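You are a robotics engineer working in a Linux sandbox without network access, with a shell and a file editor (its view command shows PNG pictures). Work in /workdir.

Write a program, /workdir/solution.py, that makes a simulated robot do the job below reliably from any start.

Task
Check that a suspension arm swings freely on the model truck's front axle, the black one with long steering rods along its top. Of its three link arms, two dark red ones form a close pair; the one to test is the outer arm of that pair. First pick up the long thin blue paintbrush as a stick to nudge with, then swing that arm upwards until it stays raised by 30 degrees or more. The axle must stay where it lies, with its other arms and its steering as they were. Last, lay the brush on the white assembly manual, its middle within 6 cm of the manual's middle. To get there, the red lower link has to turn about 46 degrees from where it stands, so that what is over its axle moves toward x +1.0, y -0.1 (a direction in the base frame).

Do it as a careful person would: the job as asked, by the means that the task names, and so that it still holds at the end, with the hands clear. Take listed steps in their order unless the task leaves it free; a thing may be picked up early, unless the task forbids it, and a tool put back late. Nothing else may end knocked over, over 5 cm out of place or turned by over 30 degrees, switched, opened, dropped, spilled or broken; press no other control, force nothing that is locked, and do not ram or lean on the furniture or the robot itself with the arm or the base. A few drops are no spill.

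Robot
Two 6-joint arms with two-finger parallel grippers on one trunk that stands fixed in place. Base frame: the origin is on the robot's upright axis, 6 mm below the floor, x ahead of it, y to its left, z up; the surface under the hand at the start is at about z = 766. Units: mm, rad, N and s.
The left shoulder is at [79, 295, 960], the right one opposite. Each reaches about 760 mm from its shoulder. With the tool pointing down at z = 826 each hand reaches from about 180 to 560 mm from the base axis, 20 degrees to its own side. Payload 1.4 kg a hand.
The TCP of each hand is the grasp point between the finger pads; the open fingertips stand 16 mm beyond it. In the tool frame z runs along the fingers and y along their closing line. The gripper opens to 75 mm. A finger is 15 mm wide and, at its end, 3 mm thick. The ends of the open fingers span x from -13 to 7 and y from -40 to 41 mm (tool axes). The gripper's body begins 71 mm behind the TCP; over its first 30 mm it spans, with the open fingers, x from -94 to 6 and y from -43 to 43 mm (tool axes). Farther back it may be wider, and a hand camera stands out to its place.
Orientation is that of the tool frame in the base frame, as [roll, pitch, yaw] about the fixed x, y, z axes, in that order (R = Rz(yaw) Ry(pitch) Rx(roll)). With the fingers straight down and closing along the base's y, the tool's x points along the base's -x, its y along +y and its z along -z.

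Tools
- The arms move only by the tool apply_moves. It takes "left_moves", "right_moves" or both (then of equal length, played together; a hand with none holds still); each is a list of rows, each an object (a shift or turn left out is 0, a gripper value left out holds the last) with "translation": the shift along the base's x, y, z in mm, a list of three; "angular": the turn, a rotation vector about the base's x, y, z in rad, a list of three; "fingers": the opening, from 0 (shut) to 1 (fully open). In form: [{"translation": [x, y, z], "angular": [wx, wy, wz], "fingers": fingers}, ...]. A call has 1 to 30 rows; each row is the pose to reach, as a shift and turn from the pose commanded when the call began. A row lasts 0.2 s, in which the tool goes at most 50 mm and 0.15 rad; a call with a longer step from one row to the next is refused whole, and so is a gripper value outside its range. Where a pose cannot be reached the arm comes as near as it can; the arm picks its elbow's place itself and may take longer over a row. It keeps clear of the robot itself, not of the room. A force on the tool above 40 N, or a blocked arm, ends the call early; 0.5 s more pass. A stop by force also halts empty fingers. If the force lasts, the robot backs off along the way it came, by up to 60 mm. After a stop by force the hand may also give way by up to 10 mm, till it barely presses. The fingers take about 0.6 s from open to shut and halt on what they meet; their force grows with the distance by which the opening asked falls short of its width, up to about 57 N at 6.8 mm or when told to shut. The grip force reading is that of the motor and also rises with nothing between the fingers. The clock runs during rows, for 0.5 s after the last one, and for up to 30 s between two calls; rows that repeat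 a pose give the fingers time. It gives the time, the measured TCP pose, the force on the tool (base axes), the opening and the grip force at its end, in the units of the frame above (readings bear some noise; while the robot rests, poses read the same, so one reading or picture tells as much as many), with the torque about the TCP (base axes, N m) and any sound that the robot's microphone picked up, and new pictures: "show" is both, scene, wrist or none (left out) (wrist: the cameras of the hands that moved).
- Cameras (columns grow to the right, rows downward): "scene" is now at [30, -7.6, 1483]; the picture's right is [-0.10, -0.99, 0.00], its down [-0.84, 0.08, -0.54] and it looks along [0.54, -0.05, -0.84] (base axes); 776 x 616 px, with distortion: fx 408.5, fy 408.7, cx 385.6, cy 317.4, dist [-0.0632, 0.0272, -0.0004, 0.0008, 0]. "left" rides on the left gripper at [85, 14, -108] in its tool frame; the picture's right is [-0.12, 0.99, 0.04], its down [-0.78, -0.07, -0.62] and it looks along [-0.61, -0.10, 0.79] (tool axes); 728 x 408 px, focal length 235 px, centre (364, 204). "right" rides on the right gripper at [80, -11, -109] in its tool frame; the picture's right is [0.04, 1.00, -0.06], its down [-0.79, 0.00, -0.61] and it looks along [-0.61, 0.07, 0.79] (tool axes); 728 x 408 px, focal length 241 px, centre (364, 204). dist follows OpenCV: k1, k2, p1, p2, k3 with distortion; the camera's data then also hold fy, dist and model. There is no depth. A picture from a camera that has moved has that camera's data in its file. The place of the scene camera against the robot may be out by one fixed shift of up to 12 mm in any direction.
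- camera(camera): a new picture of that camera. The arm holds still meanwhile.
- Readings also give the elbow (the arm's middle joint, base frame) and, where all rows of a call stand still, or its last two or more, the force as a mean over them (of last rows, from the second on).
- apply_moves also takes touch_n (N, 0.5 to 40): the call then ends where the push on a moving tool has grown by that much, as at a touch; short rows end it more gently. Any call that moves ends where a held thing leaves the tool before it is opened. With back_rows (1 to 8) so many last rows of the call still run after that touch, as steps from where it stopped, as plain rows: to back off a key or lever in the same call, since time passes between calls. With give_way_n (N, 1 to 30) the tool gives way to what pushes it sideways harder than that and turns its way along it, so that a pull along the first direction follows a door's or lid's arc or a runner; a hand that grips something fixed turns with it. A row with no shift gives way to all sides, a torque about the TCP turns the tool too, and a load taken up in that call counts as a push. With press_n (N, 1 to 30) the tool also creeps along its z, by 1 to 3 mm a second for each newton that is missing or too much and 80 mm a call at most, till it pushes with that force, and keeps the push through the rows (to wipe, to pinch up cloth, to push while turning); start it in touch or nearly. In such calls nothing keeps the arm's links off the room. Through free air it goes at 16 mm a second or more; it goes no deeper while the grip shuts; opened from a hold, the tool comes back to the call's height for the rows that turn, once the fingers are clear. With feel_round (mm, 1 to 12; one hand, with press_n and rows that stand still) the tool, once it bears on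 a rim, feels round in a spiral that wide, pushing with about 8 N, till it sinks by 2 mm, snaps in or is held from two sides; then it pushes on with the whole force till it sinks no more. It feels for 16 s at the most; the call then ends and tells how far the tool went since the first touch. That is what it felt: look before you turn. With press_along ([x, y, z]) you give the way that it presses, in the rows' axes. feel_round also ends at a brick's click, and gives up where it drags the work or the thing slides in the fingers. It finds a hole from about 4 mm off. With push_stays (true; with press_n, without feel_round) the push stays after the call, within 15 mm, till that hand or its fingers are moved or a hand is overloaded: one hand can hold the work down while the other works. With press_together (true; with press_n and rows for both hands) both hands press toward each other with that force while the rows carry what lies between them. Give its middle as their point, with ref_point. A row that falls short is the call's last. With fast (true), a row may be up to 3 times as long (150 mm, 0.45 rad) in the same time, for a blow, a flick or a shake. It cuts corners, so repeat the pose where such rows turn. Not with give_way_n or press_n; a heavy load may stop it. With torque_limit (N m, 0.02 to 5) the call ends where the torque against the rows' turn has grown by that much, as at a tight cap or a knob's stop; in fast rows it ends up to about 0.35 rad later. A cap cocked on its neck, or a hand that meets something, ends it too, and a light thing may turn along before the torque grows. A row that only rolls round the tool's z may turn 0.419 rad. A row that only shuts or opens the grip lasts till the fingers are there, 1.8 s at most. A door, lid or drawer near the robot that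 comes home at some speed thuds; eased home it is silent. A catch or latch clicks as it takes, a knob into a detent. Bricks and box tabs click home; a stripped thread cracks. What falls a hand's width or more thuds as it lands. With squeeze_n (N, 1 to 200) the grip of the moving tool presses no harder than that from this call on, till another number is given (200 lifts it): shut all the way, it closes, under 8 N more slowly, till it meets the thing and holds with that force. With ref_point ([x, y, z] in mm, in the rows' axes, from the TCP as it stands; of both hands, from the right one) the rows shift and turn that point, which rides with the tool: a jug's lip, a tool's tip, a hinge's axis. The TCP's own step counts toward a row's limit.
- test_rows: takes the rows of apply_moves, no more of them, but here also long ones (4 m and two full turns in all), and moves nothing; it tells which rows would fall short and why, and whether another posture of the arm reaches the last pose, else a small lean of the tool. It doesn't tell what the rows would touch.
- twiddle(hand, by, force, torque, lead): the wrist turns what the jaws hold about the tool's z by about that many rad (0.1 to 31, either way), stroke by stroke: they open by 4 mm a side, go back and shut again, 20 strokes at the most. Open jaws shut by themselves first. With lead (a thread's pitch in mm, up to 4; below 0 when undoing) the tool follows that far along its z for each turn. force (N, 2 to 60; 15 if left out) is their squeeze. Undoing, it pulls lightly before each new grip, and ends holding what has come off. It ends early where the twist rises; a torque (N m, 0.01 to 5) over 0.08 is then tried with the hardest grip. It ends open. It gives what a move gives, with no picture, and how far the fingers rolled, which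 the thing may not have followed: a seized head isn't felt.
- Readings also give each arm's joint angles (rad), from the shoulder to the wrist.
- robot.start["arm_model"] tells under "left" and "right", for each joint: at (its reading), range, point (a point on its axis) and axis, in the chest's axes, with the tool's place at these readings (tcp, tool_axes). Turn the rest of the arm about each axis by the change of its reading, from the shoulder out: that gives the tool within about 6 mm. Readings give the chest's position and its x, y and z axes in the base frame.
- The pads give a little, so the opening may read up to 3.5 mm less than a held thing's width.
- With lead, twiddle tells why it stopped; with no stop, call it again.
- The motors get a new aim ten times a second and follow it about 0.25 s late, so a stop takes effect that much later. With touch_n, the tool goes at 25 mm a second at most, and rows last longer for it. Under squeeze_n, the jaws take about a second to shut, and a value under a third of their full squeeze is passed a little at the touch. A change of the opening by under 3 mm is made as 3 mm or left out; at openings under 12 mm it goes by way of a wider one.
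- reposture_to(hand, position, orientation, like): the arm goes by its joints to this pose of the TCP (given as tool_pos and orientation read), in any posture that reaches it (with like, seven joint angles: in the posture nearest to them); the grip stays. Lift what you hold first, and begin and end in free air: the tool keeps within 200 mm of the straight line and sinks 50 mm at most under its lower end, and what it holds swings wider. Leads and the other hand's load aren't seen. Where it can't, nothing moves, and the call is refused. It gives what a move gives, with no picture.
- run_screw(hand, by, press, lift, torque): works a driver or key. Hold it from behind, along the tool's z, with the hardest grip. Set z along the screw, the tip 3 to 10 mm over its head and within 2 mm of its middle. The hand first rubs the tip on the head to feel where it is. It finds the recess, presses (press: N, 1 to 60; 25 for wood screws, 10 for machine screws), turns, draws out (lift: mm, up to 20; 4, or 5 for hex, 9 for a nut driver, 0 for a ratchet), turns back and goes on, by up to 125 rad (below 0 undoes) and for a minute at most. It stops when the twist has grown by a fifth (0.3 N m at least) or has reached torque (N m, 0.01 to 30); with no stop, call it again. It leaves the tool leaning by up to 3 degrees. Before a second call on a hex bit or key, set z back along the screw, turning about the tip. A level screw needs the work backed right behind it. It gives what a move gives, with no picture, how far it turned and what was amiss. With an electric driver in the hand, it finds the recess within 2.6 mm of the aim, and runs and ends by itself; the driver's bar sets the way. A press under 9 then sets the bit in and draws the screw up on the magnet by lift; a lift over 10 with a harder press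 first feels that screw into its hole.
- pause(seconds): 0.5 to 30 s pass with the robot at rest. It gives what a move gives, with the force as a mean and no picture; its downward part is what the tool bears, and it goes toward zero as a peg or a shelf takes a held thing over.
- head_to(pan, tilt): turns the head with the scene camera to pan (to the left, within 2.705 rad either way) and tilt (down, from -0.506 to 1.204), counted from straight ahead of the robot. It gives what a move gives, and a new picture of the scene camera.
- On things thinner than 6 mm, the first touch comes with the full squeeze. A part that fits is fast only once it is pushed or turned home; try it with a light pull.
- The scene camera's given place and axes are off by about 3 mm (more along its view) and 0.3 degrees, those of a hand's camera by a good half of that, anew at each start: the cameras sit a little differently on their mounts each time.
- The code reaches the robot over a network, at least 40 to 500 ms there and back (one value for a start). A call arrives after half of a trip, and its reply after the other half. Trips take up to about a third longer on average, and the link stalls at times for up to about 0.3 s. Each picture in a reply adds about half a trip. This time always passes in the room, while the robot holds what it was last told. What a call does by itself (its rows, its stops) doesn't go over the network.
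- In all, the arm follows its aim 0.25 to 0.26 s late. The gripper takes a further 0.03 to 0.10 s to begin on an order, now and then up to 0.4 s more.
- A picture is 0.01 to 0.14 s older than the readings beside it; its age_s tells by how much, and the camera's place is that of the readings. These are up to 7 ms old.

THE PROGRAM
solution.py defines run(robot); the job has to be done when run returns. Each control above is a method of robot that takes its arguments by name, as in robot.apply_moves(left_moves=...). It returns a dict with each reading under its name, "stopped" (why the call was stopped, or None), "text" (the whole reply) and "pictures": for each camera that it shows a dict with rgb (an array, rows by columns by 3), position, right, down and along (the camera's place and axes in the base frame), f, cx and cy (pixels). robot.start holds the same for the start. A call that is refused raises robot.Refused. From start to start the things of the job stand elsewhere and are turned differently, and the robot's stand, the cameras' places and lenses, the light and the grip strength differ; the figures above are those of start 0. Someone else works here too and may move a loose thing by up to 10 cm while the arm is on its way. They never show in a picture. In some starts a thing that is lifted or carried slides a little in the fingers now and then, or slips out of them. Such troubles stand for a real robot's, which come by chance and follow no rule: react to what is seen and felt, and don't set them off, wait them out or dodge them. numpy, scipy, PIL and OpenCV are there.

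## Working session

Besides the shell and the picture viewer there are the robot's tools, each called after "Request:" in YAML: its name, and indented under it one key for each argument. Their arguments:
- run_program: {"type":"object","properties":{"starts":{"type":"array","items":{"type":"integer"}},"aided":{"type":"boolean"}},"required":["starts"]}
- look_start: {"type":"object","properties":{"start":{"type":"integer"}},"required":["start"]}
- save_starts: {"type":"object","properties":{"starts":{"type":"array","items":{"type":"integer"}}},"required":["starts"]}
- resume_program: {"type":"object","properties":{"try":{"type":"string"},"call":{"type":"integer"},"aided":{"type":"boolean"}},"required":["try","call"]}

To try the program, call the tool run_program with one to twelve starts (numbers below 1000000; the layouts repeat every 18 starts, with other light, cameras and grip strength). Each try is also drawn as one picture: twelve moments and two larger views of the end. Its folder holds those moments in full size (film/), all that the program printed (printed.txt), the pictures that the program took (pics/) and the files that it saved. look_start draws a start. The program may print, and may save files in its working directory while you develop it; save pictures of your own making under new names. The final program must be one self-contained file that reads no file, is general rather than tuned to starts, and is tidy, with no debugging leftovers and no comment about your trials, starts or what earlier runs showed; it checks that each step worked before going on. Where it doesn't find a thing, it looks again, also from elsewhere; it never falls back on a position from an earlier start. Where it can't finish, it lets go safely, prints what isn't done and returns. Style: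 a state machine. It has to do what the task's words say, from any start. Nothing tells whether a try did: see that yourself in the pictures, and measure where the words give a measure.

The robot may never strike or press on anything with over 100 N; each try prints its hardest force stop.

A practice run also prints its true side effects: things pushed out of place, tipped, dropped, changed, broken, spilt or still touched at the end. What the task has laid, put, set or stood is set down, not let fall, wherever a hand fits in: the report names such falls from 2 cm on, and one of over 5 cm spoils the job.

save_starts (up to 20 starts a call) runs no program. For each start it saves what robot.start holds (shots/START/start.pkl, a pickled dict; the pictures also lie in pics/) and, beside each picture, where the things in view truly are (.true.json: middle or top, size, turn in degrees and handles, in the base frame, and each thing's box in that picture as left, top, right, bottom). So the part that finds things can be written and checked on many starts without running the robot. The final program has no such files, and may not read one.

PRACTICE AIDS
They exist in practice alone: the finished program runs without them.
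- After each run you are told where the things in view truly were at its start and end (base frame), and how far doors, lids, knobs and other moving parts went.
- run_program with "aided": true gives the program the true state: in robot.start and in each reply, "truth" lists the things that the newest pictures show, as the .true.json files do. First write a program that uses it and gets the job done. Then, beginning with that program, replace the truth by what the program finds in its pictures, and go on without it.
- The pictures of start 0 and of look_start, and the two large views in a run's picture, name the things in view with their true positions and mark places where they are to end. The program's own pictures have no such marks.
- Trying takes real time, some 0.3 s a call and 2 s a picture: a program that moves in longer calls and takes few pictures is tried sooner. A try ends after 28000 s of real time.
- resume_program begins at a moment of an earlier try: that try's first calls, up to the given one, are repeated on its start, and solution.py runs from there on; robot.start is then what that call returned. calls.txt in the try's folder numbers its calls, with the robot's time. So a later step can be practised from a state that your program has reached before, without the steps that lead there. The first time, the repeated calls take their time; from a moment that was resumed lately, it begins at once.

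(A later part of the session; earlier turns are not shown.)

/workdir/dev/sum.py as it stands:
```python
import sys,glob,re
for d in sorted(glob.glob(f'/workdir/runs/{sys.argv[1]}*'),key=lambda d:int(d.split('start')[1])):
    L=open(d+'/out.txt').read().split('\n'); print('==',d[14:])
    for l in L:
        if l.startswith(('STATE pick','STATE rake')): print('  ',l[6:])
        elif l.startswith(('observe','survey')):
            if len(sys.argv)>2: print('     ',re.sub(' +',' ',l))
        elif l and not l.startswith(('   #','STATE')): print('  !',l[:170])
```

```bash
cd /workdir && python dev/sum.py 039 && ls runs/039_start122 && cat runs/039_start122/out.txt | cut -c1-220 | tail -150
```

```text
== 039_start110
   pick_up left d68 True lean 20 0.0 op36 stick brush [261.7 114.7 768.7] -111
   pick_up right d118 False lean 0 0 op36  brush [297.5  13.7 762.7] -81
  ! Done: the arm stays raised by 44 degrees, and the brush lies 13 mm from the manual's middle.
== 039_start112
   pick_up left d118 False lean 0 0 op36  brush [369.2  20.8 768.7] 116
   pick_up left d76 True lean 20 0.0 op36 stick brush [285.2 140.9 765.7] -99
   pick_up right d118 False lean 0 0 op36  brush [286.4   2.9 765.1] -79
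  ! Done: the arm stays raised by 43 degrees, and the brush lies 21 mm from the manual's middle.
== 039_start115
   pick_up left d45 False lean 0 -10 op36  brush [181.1  53.3 768.7] 112
   pick_up left d71 True lean 20 0.0 op36 stick brush [286.8 152.8 764. ] -87
   pick_up right d118 False lean 0 0 op36  brush [294.3  31.4 759.5] -77
  ! Done: the arm stays raised by 48 degrees, and the brush lies 9 mm from the manual's middle.
== 039_start118
   pick_up left d118 False lean 0 0 op36  brush [344.3  77.9 768.7] 139
   pick_up left d83 True lean 20 0.0 op36 stick brush [281.1 148.3 771.9] -96
   pick_up right d118 False lean 0 0 op36  brush [280.3  17.  772.1] -76
  ! Done: the arm stays raised by 48 degrees, and the brush lies 5 mm from the manual's middle.
== 039_start122
   pick_up left d76 True lean 14 0.0 op36 stick brush [235.9 -87.4 768.7] -99
  ! pick_up: the left arm was stopped: stopped in row 5 (left hand): the held thing left the tool; the commanded pose is now the measured one
   pick_up left d76 True lean 14 0.0 op36 stick brush [241.1 -85.1 765. ] -100
   pick_up right d118 False lean 0 0 op36  brush [294.4  17.5 765.2] -79
   pick_up right d118 False lean 0 0 op36  brush [293.9  -4.5 762.5] -78
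   pick_up right d118 False lean 0 0 op36  brush [292.8  -5.9 762.3] -78
   pick_up right d118 False lean 0 0 op36  brush [294.3  -7.6 762.3] -78
   pick_up right d118 False lean 0 0 op36  brush [293.1  -5.2 762.2] -78
   pick_up right d118 False lean 0 0 op36  brush [293.1  -3.7 762.3] -78
   pick_up right d118 False lean 0 0 op36  brush [291.6  -9.6 762.5] -78
   pick_up right d118 False lean 0 0 op36  brush [293.6  -4.5 762.3] -78
   pick_up right d118 False lean 0 0 op36  brush [293.2  -6.7 762.4] -78
   pick_up right d118 False lean 0 0 op36  brush [292.8  -7.1 762.2] -78
   pick_up right d118 False lean 0 0 op36  brush [293.1  -6.4 762.5] -78
   pick_up right d118 False lean 0 0 op36  brush [292.3  -6.  762.4] -78
   pick_up right d118 False lean 0 0 op36  brush [294.6  -6.  762.4] -78
   pick_up right d118 False lean 0 0 op36  brush [294.1  -4.9 762.5] -78
   pick_up right d118 False lean 0 0 op36  brush [294.1  -4.7 762.4] -78
   pick_up right d118 False lean 0 0 op36  brush [294.5  -7.3 762.4] -78
   pick_up right d118 False lean 0 0 op36  brush [294.4  -5.1 762.3] -78
   pick_up right d118 False lean 0 0 op36  brush [292.3  -4.8 762.2] -78
  ! Not done: the brush does not lie on the manual.
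== 039_start1030
   pick_up left d118 False lean 0 0 op36  brush [366.3  35.9 768.7] 115
   pick_up left d62 True lean 20 0.0 op36 stick brush [280.8 153.6 766.4] -99
   pick_up right d118 False lean 0 0 op36  brush [283.9  20.8 765.3] -79
  ! Done: the arm stays raised by 42 degrees, and the brush lies 8 mm from the manual's middle.
calls.txt
film
film.png
log.pkl
out.txt
pics
printed.txt
solution.py
   #226 r t 420.1 at [286.7  -4.  774.7] err [ 0.8  1.4 12.6] [ 0.2 -0.3 -0.6] F [-0.7, -2.5, 8.4] w 36.1 0.2 B [290.0, 4.0, 762.0] yaw -78.0 z [756.0, 768.0] L 45.4 [548.0, 258.0, 764.0] 0.07
   #227 pic right
   #228 r t 421.3 at [286.7  -4.  775. ] err [0.  0.  8.3] [-0.2 -0.2  0.1] F [0.1, -1.9, 6.0] w 36.1 0.4 B [290.0, 4.0, 762.0] yaw -78.0 z [756.0, 768.0] L 45.4 [548.0, 258.0, 764.0] 0.07
   #230 r t 424.5 at [284.6  -4.9 812.8] err [-0.7 -0.3 -1.8] [-0.3  0.1  0.1] F [0.4, 0.0, -2.5] w 8.0 60.5 B [288.0, 4.0, 799.0] yaw -77.0 z [792.0, 805.0] L 45.4 [548.0, 258.0, 764.0] 0.07
STATE put_down
   #231 r t 427.5 at [287.1  -4.  814.1] err [-0.4  0.3 -0.5] [ 0.  -0.1 -0.3] F [-2.6, -4.1, 0.5] w 8.0 60.0 B [290.0, 5.0, 801.0] yaw -78.0 z [795.0, 807.0] L 45.4 [548.0, 258.0, 764.0] 0.07
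   #232 r t 429.7 at [287.9  -2.6 774.9] err [0.4 1.7 8.3] [ 0.2 -0.3 -0.1] F [-1.0, 0.7, 5.6] w 8.0 60.2 B [291.0, 5.0, 762.0] yaw -78.0 z [756.0, 768.0] L 45.4 [548.0, 258.0, 764.0] 0.07
   #233 r t 430.6 at [287.3  -3.9 775.8] err [-0.6 -1.3 -0.1] [-0.1  0.2  0.2] F [2.3, 2.9, -0.8] w 8.0 60.1 B [290.0, 4.0, 762.0] yaw -78.0 z [756.0, 768.0] L 45.4 [548.0, 258.0, 764.0] 0.07
   #235 r t 433.8 at [286.4  -5.6 834.3] err [-0.3 -0.6 -1.6] [-0.3  0.1 -0. ] F [-0.4, -0.1, -2.6] w 23.9 0.0 B [290.0, 4.0, 762.0] yaw -78.0 z [756.0, 768.0] L 45.4 [548.0, 258.0, 764.0] 0.07
STATE look_round
   #236 r t 439.2 at [ 268.6 -469.8  981. ] err [-1.4  0.2  1. ] [-0.1 -0.1  0.5] F [1.1, -1.0, -0.4] w 23.9 0.1 B [290.0, 4.0, 762.0] yaw -78.0 z [756.0, 768.0] L 45.4 [548.0, 258.0, 764.0] 0.07
   #237 pic scene
STATE pick_up right d118 False lean 0 0 op36  brush [293.1  -6.4 762.5] -78
   #239 r t 449.1 at [296.1 -18.8 845.6] err [-0.   1.8  1. ] [ 0.3 -0.1  0.2] F [-0.3, 0.4, 1.3] w 35.9 0.0 B [290.0, 4.0, 762.0] yaw -78.0 z [756.0, 768.0] L 45.4 [548.0, 258.0, 764.0] 0.07
   #240 pic right
   #241 r t 450.6 at [287.7  -6.7 802.5] err [-0.2 -2.1 -0.1] [-0.3  0.1 -0.2] F [-0.3, -1.8, 1.9] w 35.9 0.0 B [290.0, 4.0, 762.0] yaw -78.0 z [756.0, 768.0] L 45.4 [548.0, 258.0, 764.0] 0.07
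   #242 pic right
   #243 r t 452.8 at [288.2  -4.9 774.5] err [ 1.3  1.1 11.9] [ 0.3 -0.3 -0.3] F [-0.7, 0.0, 8.7] w 35.9 0.8 B [290.0, 4.0, 762.0] yaw -78.0 z [756.0, 768.0] L 45.4 [548.0, 258.0, 764.0] 0.07
   #244 pic right
   #245 r t 454.0 at [288.1  -4.7 774.8] err [-0.1  0.2  8.3] [-0.1 -0.   0.1] F [0.0, -0.3, 6.9] w 35.9 0.4 B [290.0, 4.0, 762.0] yaw -78.0 z [756.0, 768.0] L 45.4 [548.0, 258.0, 764.0] 0.07
   #247 r t 457.2 at [286.1  -5.6 812.7] err [-0.3  0.2 -1.9] [-0.2  0.2  0.3] F [0.4, 0.6, -2.0] w 8.2 59.9 B [288.0, 4.0, 799.0] yaw -76.0 z [793.0, 806.0] L 45.4 [548.0, 258.0, 764.0] 0.07
STATE put_down
   #248 r t 460.1 at [287.9  -3.7 815.4] err [0.4 0.6 1. ] [ 0.3 -0.3 -0.4] F [-2.1, -4.0, 1.3] w 8.2 59.7 B [291.0, 6.0, 803.0] yaw -78.0 z [796.0, 809.0] L 45.4 [548.0, 258.0, 764.0] 0.07
   #249 r t 462.3 at [287.   -4.9 774.5] err [-0.5 -0.6  8.1] [-0.1  0.   0. ] F [-1.4, -0.8, 5.5] w 8.2 60.1 B [290.0, 4.0, 762.0] yaw -78.0 z [756.0, 768.0] L 45.4 [548.0, 258.0, 764.0] 0.07
   #250 r t 463.3 at [286.7  -5.5 775.4] err [-0.3 -0.6 -0.1] [-0.1  0.2  0.1] F [-0.4, 0.3, 0.1] w 8.0 59.8 B [290.0, 4.0, 762.0] yaw -78.0 z [756.0, 768.0] L 45.4 [548.0, 258.0, 764.0] 0.07
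   #252 r t 466.5 at [287.5  -6.  837. ] err [1.1 0.4 1.3] [-0.2  0.1 -0. ] F [-1.3, -3.9, -1.4] w 23.9 0.0 B [290.0, 4.0, 762.0] yaw -78.0 z [756.0, 768.0] L 45.4 [548.0, 258.0, 764.0] 0.07
STATE look_round
   #253 r t 471.9 at [ 269.6 -471.   980.1] err [-0.4 -1.   0.1] [-0.3 -0.3  0.2] F [0.5, -0.7, -0.4] w 23.9 0.0 B [290.0, 4.0, 762.0] yaw -78.0 z [756.0, 768.0] L 45.4 [548.0, 258.0, 764.0] 0.07
   #254 pic scene
STATE pick_up right d118 False lean 0 0 op36  brush [292.3  -6.  762.4] -78
   #256 r t 481.7 at [294.  -18.8 841.4] err [-1.3  1.4 -3. ] [ 0.2 -0.2  0.3] F [-0.4, -1.2, 1.9] w 35.9 0.0 B [290.0, 4.0, 762.0] yaw -78.0 z [756.0, 768.0] L 45.4 [548.0, 258.0, 764.0] 0.07
   #257 pic right
   #258 r t 483.3 at [287.   -5.5 802.1] err [-0.1 -1.  -0.3] [-0.2 -0.1 -0.4] F [0.3, -0.3, 1.6] w 35.9 0.0 B [290.0, 4.0, 762.0] yaw -78.0 z [756.0, 768.0] L 45.4 [548.0, 258.0, 764.0] 0.07
   #259 pic right
   #260 r t 485.4 at [288.   -4.3 774.5] err [ 2.2  0.1 12.1] [-0.1  0.  -0.1] F [-0.5, -1.1, 9.9] w 36.1 0.1 B [290.0, 4.0, 762.0] yaw -78.0 z [756.0, 768.0] L 45.4 [548.0, 258.0, 764.0] 0.07
   #261 pic right
   #262 r t 486.6 at [288.7  -4.9 774.6] err [ 0.7 -0.6  8.1] [-0.   0.  -0.1] F [-2.4, -2.4, 6.5] w 36.1 0.3 B [290.0, 4.0, 762.0] yaw -78.0 z [756.0, 768.0] L 45.4 [548.0, 258.0, 764.0] 0.07
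   #264 r t 489.8 at [288.7  -5.6 812.2] err [ 0.1 -1.2 -2.4] [-0.2  0.2 -0. ] F [-0.4, -0.2, -1.5] w 8.0 59.9 B [290.0, 4.0, 798.0] yaw -76.0 z [789.0, 807.0] L 45.4 [548.0, 258.0, 764.0] 0.07
STATE put_down
   #265 r t 492.7 at [288.5  -5.8 813.6] err [ 1.  -1.5 -0.9] [ 0. -0.  0.] F [-1.9, -4.4, -0.5] w 8.0 60.0 B [291.0, 3.0, 800.0] yaw -78.0 z [791.0, 809.0] L 45.4 [548.0, 258.0, 764.0] 0.07
   #266 r t 494.9 at [288.2  -3.5 775.4] err [0.7 0.8 8.9] [ 0.1  0.1 -0.3] F [-0.3, -1.2, 5.1] w 8.0 59.8 B [292.0, 4.0, 763.0] yaw -78.0 z [756.0, 770.0] L 45.4 [548.0, 258.0, 764.0] 0.07
   #267 r t 495.9 at [288.5  -4.2 776.7] err [ 0.3 -0.7  0.3] [-0.2  0.  -0.1] F [0.4, 0.0, -0.9] w 8.0 60.0 B [292.0, 4.0, 763.0] yaw -78.0 z [756.0, 770.0] L 45.4 [548.0, 258.0, 764.0] 0.07
   #269 r t 499.1 at [288.1  -6.  836. ] err [ 0.2 -0.7 -0.9] [-0.2  0.   0.1] F [2.3, 1.6, -1.9] w 23.9 0.0 B [292.0, 4.0, 762.0] yaw -78.0 z [756.0, 768.0] L 45.4 [548.0, 258.0, 764.0] 0.07
STATE look_round
   #270 r t 504.5 at [ 271.2 -469.9  981.6] err [1.2 0.1 1.6] [-0.3 -0.5  0.1] F [2.7, -2.3, 0.5] w 23.9 0.0 B [292.0, 4.0, 762.0] yaw -78.0 z [756.0, 768.0] L 45.4 [548.0, 258.0, 764.0] 0.07
   #271 pic scene
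STATE pick_up right d118 False lean 0 0 op36  brush [294.6  -6.  762.4] -78
   #273 r t 514.3 at [297.3 -19.5 844. ] err [-0.2  0.7 -0.5] [0.2 0.  0.2] F [0.6, -0.8, 1.4] w 35.9 0.1 B [292.0, 4.0, 762.0] yaw -78.0 z [756.0, 768.0] L 45.4 [548.0, 258.0, 764.0] 0.07
   #274 pic right
   #275 r t 515.8 at [288.   -8.8 801.1] err [-1.4 -4.1 -1.4] [-0.8  0.8 -0.1] F [-1.3, -3.1, 0.9] w 35.9 0.1 B [292.0, 4.0, 762.0] yaw -78.0 z [756.0, 768.0] L 45.4 [548.0, 258.0, 764.0] 0.07
   #276 pic right
   #277 r t 518.0 at [290.   -2.  774.7] err [ 1.7  3.8 12.2] [ 0.2 -0.3 -0.2] F [0.6, 0.8, 7.8] w 35.9 0.1 B [292.0, 4.0, 762.0] yaw -78.0 z [756.0, 768.0] L 45.4 [548.0, 258.0, 764.0] 0.07
   #278 pic right
   #279 r t 519.1 at [290.   -1.9 774.9] err [0.  0.1 8.2] [-0.1 -0.   0. ] F [-1.7, -3.7, 5.8] w 35.9 0.3 B [292.0, 4.0, 762.0] yaw -78.0 z [756.0, 768.0] L 45.4 [548.0, 258.0, 764.0] 0.07
   #281 r t 522.5 at [287.5  -3.2 812.1] err [-1.  -0.7 -2.5] [-0.5  0.3  0.1] F [0.6, 0.4, -1.7] w 8.0 59.7 B [290.0, 4.0, 798.0] yaw -77.0 z [791.0, 806.0] L 45.4 [548.0, 258.0, 764.0] 0.07
STATE put_down
   #282 r t 525.5 at [286.6  -4.2 815. ] err [-0.9  0.1  0.4] [-0.1  0.  -0.4] F [-2.9, -4.3, -0.3] w 8.0 59.6 B [290.0, 3.0, 802.0] yaw -78.0 z [795.0, 808.0] L 45.4 [548.0, 258.0, 764.0] 0.07
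   #283 r t 527.6 at [288.9  -0.3 775.1] err [1.4 4.  8.5] [ 0.5 -0.4  0. ] F [-1.3, -1.1, 4.8] w 8.0 60.4 B [292.0, 7.0, 762.0] yaw -78.0 z [756.0, 768.0] L 45.4 [548.0, 258.0, 764.0] 0.07
   #284 r t 528.6 at [287.9  -1.4 776. ] err [-1.  -1.1 -0.1] [-0.3  0.2  0.1] F [-1.0, 0.4, -0.9] w 8.0 60.0 B [291.0, 6.0, 762.0] yaw -77.0 z [756.0, 769.0] L 45.4 [548.0, 258.0, 764.0] 0.07
   #286 r t 531.8 at [288.2  -1.9 833.6] err [-0.5 -1.3 -2.3] [-0.5  0.3  0.1] F [0.9, 0.4, -2.2] w 23.9 0.1 B [291.0, 6.0, 762.0] yaw -77.0 z [756.0, 768.0] L 45.4 [548.0, 258.0, 764.0] 0.07
STATE look_round
   #287 r t 537.2 at [ 269.3 -469.6  981. ] err [-0.7  0.4  1. ] [-0.3 -0.1  0.3] F [2.1, -1.6, 0.8] w 23.9 0.1 B [291.0, 6.0, 762.0] yaw -77.0 z [756.0, 768.0] L 45.4 [548.0, 258.0, 764.0] 0.07
   #288 pic scene
STATE pick_up right d118 False lean 0 0 op36  brush [294.1  -4.9 762.5] -78
   #290 r t 547.0 at [297.9 -15.6 847.1] err [0.7 3.5 2.5] [ 0.7 -0.3  0.2] F [-0.1, 0.6, 1.3] w 35.9 0.0 B [291.0, 6.0, 762.0] yaw -77.0 z [756.0, 768.0] L 45.4 [548.0, 258.0, 764.0] 0.07
   #291 pic right
   #292 r t 548.6 at [291.   -2.2 802.8] err [1.5 0.5 0.2] [ 0.  -0.1 -0.1] F [0.9, -1.5, 1.1] w 35.9 0.1 B [291.0, 6.0, 762.0] yaw -77.0 z [756.0, 768.0] L 45.4 [548.0, 258.0, 764.0] 0.07
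   #293 pic right
   #294 r t 550.8 at [289.4  -3.7 774.4] err [ 1.7 -0.1 11.8] [ 0.  -0.1 -0.2] F [-0.5, -1.6, 9.1] w 35.9 0.4 B [291.0, 6.0, 762.0] yaw -77.0 z [756.0, 768.0] L 45.4 [548.0, 258.0, 764.0] 0.07
   #295 pic right
   #296 r t 551.9 at [289.7  -4.  774.5] err [ 0.3 -0.3  8.1] [-0.   0.  -0.1] F [-2.6, -2.6, 6.8] w 35.9 0.3 B [291.0, 6.0, 762.0] yaw -77.0 z [756.0, 768.0] L 45.4 [548.0, 258.0, 764.0] 0.07
   #298 r t 555.1 at [289.   -4.6 812.2] err [ 0.  -0.7 -2.3] [-0.2  0.1  0.2] F [0.3, 0.0, -2.8] w 8.2 59.7 B [291.0, 6.0, 798.0] yaw -77.0 z [792.0, 805.0] L 45.4 [548.0, 258.0, 764.0] 0.07
STATE put_down
   #299 r t 558.0 at [288.4  -4.5 813.4] err [ 0.9 -0.2 -1. ] [ 0.1  0.1 -0.2] F [-2.6, -3.9, 0.4] w 8.2 60.0 B [291.0, 6.0, 801.0] yaw -78.0 z [794.0, 807.0] L 45.4 [548.0, 258.0, 764.0] 0.07
   #300 r t 560.2 at [288.   -2.9 774.6] err [0.5 1.4 8.2] [ 0.3 -0.3 -0.2] F [-0.9, -2.1, 5.8] w 8.2 59.9 B [291.0, 6.0, 762.0] yaw -78.0 z [756.0, 768.0] L 45.4 [548.0, 258.0, 764.0] 0.07
   #301 r t 561.2 at [288.1  -3.4 775.6] err [ 0.1 -0.5  0. ] [-0.1  0.1  0. ] F [0.3, 0.8, -1.2] w 8.2 60.0 B [291.0, 6.0, 762.0] yaw -78.0 z [756.0, 768.0] L 45.4 [548.0, 258.0, 764.0] 0.07
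   #303 r t 564.4 at [286.6  -4.2 833.4] err [-1.6 -0.6 -2.3] [-0.3  0.3  0.1] F [0.2, 0.0, -2.4] w 24.1 0.1 B [291.0, 6.0, 762.0] yaw -78.0 z [756.0, 768.0] L 45.4 [548.0, 258.0, 764.0] 0.07
STATE look_round
   #304 r t 569.8 at [ 268.4 -470.2  980.3] err [-1.6 -0.2  0.3] [ 0.  -0.   0.1] F [0.8, 0.0, -0.7] w 24.1 0.1 B [291.0, 6.0, 762.0] yaw -78.0 z [756.0, 768.0] L 45.4 [548.0, 258.0, 764.0] 0.07
   #305 pic scene
STATE pick_up right d118 False lean 0 0 op36  brush [294.1  -4.7 762.4] -78
   #307 r t 579.6 at [296.2 -17.1 845.6] err [-0.8  1.8  1.2] [ 0.3 -0.1 -0.2] F [-0.5, -0.5, 1.9] w 36.1 0.0 B [291.0, 6.0, 762.0] yaw -78.0 z [756.0, 768.0] L 45.4 [548.0, 258.0, 764.0] 0.07
   #308 pic right
   #309 r t 581.1 at [289.4   0.  803.2] err [0.9 1.1 0.8] [ 0.1  0.1 -0.2] F [-0.8, -3.0, 0.5] w 36.1 0.0 B [291.0, 6.0, 762.0] yaw -78.0 z [756.0, 768.0] L 45.4 [548.0, 258.0, 764.0] 0.07
   #310 pic right
   #311 r t 583.3 at [287.5  -0.3 774.5] err [ 0.2  1.8 12.1] [ 0.3 -0.3  0.3] F [-0.9, -0.2, 9.1] w 36.1 1.1 B [291.0, 6.0, 762.0] yaw -78.0 z [756.0, 768.0] L 45.4 [548.0, 258.0, 764.0] 0.07
   #312 pic right
   #313 r t 584.5 at [287.5  -0.3 774.7] err [0.  0.  8.2] [-0.1 -0.1 -0.1] F [-2.3, -3.4, 4.9] w 36.1 0.3 B [291.0, 6.0, 762.0] yaw -78.0 z [756.0, 768.0] L 45.4 [548.0, 258.0, 764.0] 0.07
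   #315 r t 587.8 at [284.   -2.6 811.6] err [-1.  -1.5 -3.1] [-0.6  0.4  0.4] F [0.9, 0.3, -2.6] w 8.0 60.0 B [287.0, 5.0, 798.0] yaw -76.0 z [790.0, 805.0] L 45.4 [548.0, 258.0, 764.0] 0.07
STATE put_down
   #316 r t 590.7 at [287.1  -4.9 814.5] err [-0.4 -0.6  0.1] [ 0.1 -0.  -0.2] F [-1.4, -4.2, 1.1] w 8.0 59.5 B [291.0, 2.0, 801.0] yaw -78.0 z [795.0, 808.0] L 45.4 [548.0, 258.0, 764.0] 0.07
   #317 r t 592.9 at [288.   -2.4 774.6] err [0.5 1.9 8.2] [0.1 0.1 0. ] F [-0.3, -0.3, 6.3] w 8.0 60.4 B [292.0, 4.0, 762.0] yaw -78.0 z [755.0, 768.0] L 45.4 [548.0, 258.0, 764.0] 0.07
   #318 r t 593.8 at [287.4  -3.2 775.6] err [-0.6 -0.8  0. ] [-0.2 -0.1  0.2] F [-0.9, -0.8, 0.6] w 8.0 59.7 B [291.0, 4.0, 762.0] yaw -78.0 z [755.0, 768.0] L 45.4 [548.0, 258.0, 764.0] 0.07
   #320 r t 597.0 at [288.5  -3.3 833.7] err [-0.1 -0.9 -2.1] [-0.6  0.3  0.2] F [-0.5, 0.0, -2.3] w 23.9 0.1 B [292.0, 4.0, 762.0] yaw -78.0 z [756.0, 768.0] L 45.4 [548.0, 258.0, 764.0] 0.07
STATE look_round
   #321 r t 602.4 at [ 269.8 -469.1  980.1] err [-0.2  0.9  0.1] [-0.2 -0.2  0.4] F [1.6, -2.2, 0.4] w 23.9 0.1 B [292.0, 4.0, 762.0] yaw -78.0 z [756.0, 768.0] L 45.4 [548.0, 258.0, 764.0] 0.07
   #322 pic scene
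STATE pick_up right d118 False lean 0 0 op36  brush [294.5  -7.3 762.4] -78
   #324 r t 612.3 at [297.4 -19.2 844.3] err [-0.2  2.3 -0.1] [ 0.3 -0.3  0.5] F [-0.5, 0.9, 3.0] w 35.9 0.1 B [292.0, 4.0, 762.0] yaw -78.0 z [756.0, 768.0] L 45.4 [548.0, 258.0, 764.0] 0.07
   #325 pic right
   #326 r t 613.9 at [289.3  -7.2 801.2] err [-0.3 -2.  -1.2] [-0.4  0.4 -0.5] F [-1.2, -1.7, 1.0] w 35.9 0.1 B [292.0, 4.0, 762.0] yaw -78.0 z [756.0, 768.0] L 45.4 [548.0, 258.0, 764.0] 0.07
   #327 pic right
   #328 r t 616.0 at [289.2  -3.6 774.5] err [ 1.2  2.1 12.1] [ 0.4 -0.3  0.2] F [-1.0, -2.0, 8.2] w 35.9 0.3 B [292.0, 4.0, 762.0] yaw -78.0 z [756.0, 768.0] L 45.4 [548.0, 258.0, 764.0] 0.07
   #329 pic right
   #330 r t 617.2 at [289.3  -3.5 774.7] err [0.1 0.1 8.2] [-0.1 -0.   0. ] F [-1.2, -2.3, 5.2] w 35.9 0.2 B [292.0, 4.0, 762.0] yaw -78.0 z [756.0, 768.0] L 45.4 [548.0, 258.0, 764.0] 0.07
   #332 r t 620.4 at [286.   -5.2 811.4] err [-1.2 -1.3 -3.2] [-0.5  0.3  0.2] F [-1.5, -1.5, -2.3] w 8.0 60.0 B [288.0, 3.0, 798.0] yaw -76.0 z [791.0, 804.0] L 45.4 [548.0, 258.0, 764.0] 0.07
STATE put_down
   #333 r t 623.4 at [286.6  -4.8 812.8] err [-0.9 -0.5 -1.5] [ 0.1  0.1 -0.1] F [-2.4, -4.0, -0.1] w 8.0 60.2 B [290.0, 3.0, 800.0] yaw -78.0 z [793.0, 806.0] L 45.4 [548.0, 258.0, 764.0] 0.07
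   #334 r t 625.6 at [288.5  -1.2 774.8] err [1.  3.1 8.5] [ 0.5 -0.4  0.1] F [-0.6, -1.6, 5.3] w 8.0 59.8 B [292.0, 6.0, 762.0] yaw -78.0 z [756.0, 768.0] L 45.4 [548.0, 258.0, 764.0] 0.07
   #335 r t 626.5 at [288.2  -1.7 775.7] err [-0.3 -0.5 -0.1] [-0.1  0.1  0.1] F [1.8, 2.2, -1.4] w 8.0 60.2 B [292.0, 6.0, 762.0] yaw -78.0 z [756.0, 768.0] L 45.4 [548.0, 258.0, 764.0] 0.07
   #337 r t 629.7 at [286.1  -4.8 835.8] err [-0.7 -1.7 -0.4] [-0.5  0.3  0.1] F [0.1, 0.6, -2.7] w 23.9 0.0 B [292.0, 6.0, 762.0] yaw -78.0 z [756.0, 768.0] L 45.4 [548.0, 258.0, 764.0] 0.07
STATE look_round
   #338 r t 635.1 at [ 269.4 -469.5  980.7] err [-0.6  0.5  0.7] [-0.  -0.2  0.2] F [1.1, -0.5, -0.8] w 23.9 0.0 B [292.0, 6.0, 762.0] yaw -78.0 z [756.0, 768.0] L 45.4 [548.0, 258.0, 764.0] 0.07
   #339 pic scene
STATE pick_up right d118 False lean 0 0 op36  brush [294.4  -5.1 762.3] -78
   #341 r t 645.1 at [297.5 -15.7 845.4] err [0.  3.6 1.1] [ 0.5 -0.4  0.3] F [-0.2, 0.6, 2.3] w 35.9 0.0 B [292.0, 6.0, 762.0] yaw -78.0 z [756.0, 768.0] L 45.4 [548.0, 258.0, 764.0] 0.07
   #342 pic right
   #343 r t 646.7 at [291.1  -2.9 802.2] err [ 1.7  0.2 -0.1] [ 0.1 -0.  -0.3] F [0.3, -2.0, 1.1] w 35.9 0.1 B [292.0, 6.0, 762.0] yaw -78.0 z [756.0, 768.0] L 45.4 [548.0, 258.0, 764.0] 0.07
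   #344 pic right
   #345 r t 648.8 at [289.1  -4.4 774.1] err [ 0.9 -0.1 11.8] [-0.1 -0.1 -0.1] F [-0.4, 0.1, 7.7] w 35.9 0.5 B [292.0, 6.0, 762.0] yaw -78.0 z [756.0, 768.0] L 45.4 [548.0, 258.0, 764.0] 0.07
   #346 pic right
   #347 r t 650.0 at [289.5  -4.7 774.3] err [ 0.4 -0.3  8.2] [-0.  -0.  -0.1] F [-1.2, -0.6, 6.4] w 35.9 0.0 B [292.0, 6.0, 762.0] yaw -78.0 z [756.0, 768.0] L 45.4 [548.0, 258.0, 764.0] 0.07
   #349 r t 653.2 at [288.6  -4.4 811.6] err [ 0.   0.4 -2.6] [-0.2  0.1  0.2] F [0.4, -0.4, -2.7] w 8.2 60.0 B [291.0, 6.0, 798.0] yaw -77.0 z [791.0, 804.0] L 45.4 [548.0, 258.0, 764.0] 0.07
STATE put_down
   #350 r t 656.1 at [288.2  -3.4 814.6] err [0.7 0.9 0.6] [ 0.3 -0.2  0. ] F [-2.4, -4.5, 0.4] w 8.2 60.2 B [291.0, 8.0, 801.0] yaw -78.0 z [795.0, 808.0] L 45.4 [548.0, 258.0, 764.0] 0.07
   #351 r t 658.3 at [287.3  -3.7 774.2] err [-0.2  0.6  8.2] [-0.   0.  -0.4] F [-1.0, -1.3, 6.1] w 8.2 59.9 B [290.0, 7.0, 762.0] yaw -78.0 z [756.0, 768.0] L 45.4 [548.0, 258.0, 764.0] 0.07
   #352 r t 659.3 at [286.8  -5.  775.7] err [-0.5 -1.3  0.5] [-0.3  0.1  0.1] F [0.7, -0.8, -0.2] w 8.2 59.8 B [290.0, 6.0, 762.0] yaw -78.0 z [756.0, 768.0] L 45.4 [548.0, 258.0, 764.0] 0.07
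   #354 r t 662.5 at [286.9  -5.6 833.8] err [ 0.2 -0.7 -2. ] [-0.5  0.3 -0.1] F [1.1, 0.1, -3.2] w 24.1 0.0 B [290.0, 6.0, 762.0] yaw -78.0 z [756.0, 768.0] L 45.4 [548.0, 258.0, 764.0] 0.07
STATE look_round
   #355 r t 667.9 at [ 268.8 -469.1  979.7] err [-1.2  0.9 -0.3] [-0.2 -0.4  0.2] F [2.3, -1.7, 0.9] w 24.1 0.0 B [290.0, 6.0, 762.0] yaw -78.0 z [756.0, 768.0] L 45.4 [548.0, 258.0, 764.0] 0.07
   #356 pic scene
STATE pick_up right d118 False lean 0 0 op36  brush [292.3  -4.8 762.2] -78
   #358 r t 677.9 at [296.1 -16.9 845.8] err [0.9 2.1 1.8] [ 0.3 -0.1  0.1] F [0.5, 0.3, 1.5] w 36.1 0.0 B [290.0, 6.0, 762.0] yaw -78.0 z [756.0, 768.0] L 45.4 [548.0, 258.0, 764.0] 0.07
   #359 pic right
   #360 r t 679.5 at [288.4  -2.7 802.4] err [1.1 0.6 0.4] [ 0.1 -0.1 -0.3] F [1.5, 0.2, 1.7] w 36.1 0.2 B [290.0, 6.0, 762.0] yaw -78.0 z [756.0, 768.0] L 45.4 [548.0, 258.0, 764.0] 0.07
   #361 pic right
   #362 r t 681.6 at [286.2  -2.8 774.4] err [ 0.6  0.6 12.4] [-0.1 -0.1 -0.2] F [-2.0, -2.5, 9.6] w 36.1 0.9 B [290.0, 6.0, 762.0] yaw -78.0 z [756.0, 768.0] L 45.4 [548.0, 258.0, 764.0] 0.07
   #363 pic right
   #364 r t 682.8 at [286.   -2.7 774.6] err [-0.2  0.1  8.2] [0. 0. 0.] F [-2.5, -4.4, 5.6] w 36.1 0.0 B [290.0, 6.0, 762.0] yaw -78.0 z [756.0, 768.0] L 45.4 [548.0, 258.0, 764.0] 0.07
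   #366 r t 686.0 at [284.4  -5.2 811.7] err [-1.3 -2.4 -2.8] [-0.8  0.6  0.1] F [0.5, 0.4, -2.0] w 8.0 58.5 B [287.0, 4.0, 797.0] yaw -77.0 z [786.0, 808.0] L 45.4 [548.0, 258.0, 764.0] 0.07
STATE put_down
   #367 r t 689.0 at [286.5  -5.7 813.7] err [-1.  -1.4 -0.6] [-0.2  0.3  0.1] F [-1.9, -4.6, 0.4] w 8.0 59.7 B [290.0, 4.0, 800.0] yaw -77.0 z [790.0, 809.0] L 45.4 [548.0, 258.0, 764.0] 0.07
   #368 r t 691.1 at [287.9  -3.3 774.5] err [0.4 1.  8.2] [ 0.1 -0.1 -0.3] F [-0.8, -0.8, 5.1] w 8.0 60.0 B [291.0, 5.0, 762.0] yaw -78.0 z [756.0, 768.0] L 45.4 [548.0, 258.0, 764.0] 0.07
   #369 r t 692.1 at [287.2  -3.7 775.9] err [-0.7 -0.4  0.4] [-0.1  0.1  0. ] F [0.3, 0.7, -1.4] w 8.0 60.2 B [291.0, 5.0, 762.0] yaw -78.0 z [756.0, 768.0] L 45.4 [548.0, 258.0, 764.0] 0.07
   #371 r t 695.3 at [287.1  -4.9 833.2] err [-0.1 -1.1 -2.6] [-0.6  0.3  0.1] F [0.6, 0.8, -2.6] w 23.9 0.1 B [291.0, 5.0, 762.0] yaw -78.0 z [756.0, 768.0] L 45.4 [548.0, 258.0, 764.0] 0.07
STATE look_round
   #372 r t 700.7 at [ 270.5 -470.   982.2] err [0.5 0.  2.2] [-0.3 -0.6  0.2] F [1.8, -1.6, -0.1] w 23.9 0.0 B [291.0, 5.0, 762.0] yaw -78.0 z [756.0, 768.0] L 45.4 [548.0, 258.0, 764.0] 0.07
   #373 pic scene
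STATE give_up
Not done: the brush does not lie on the manual.
```

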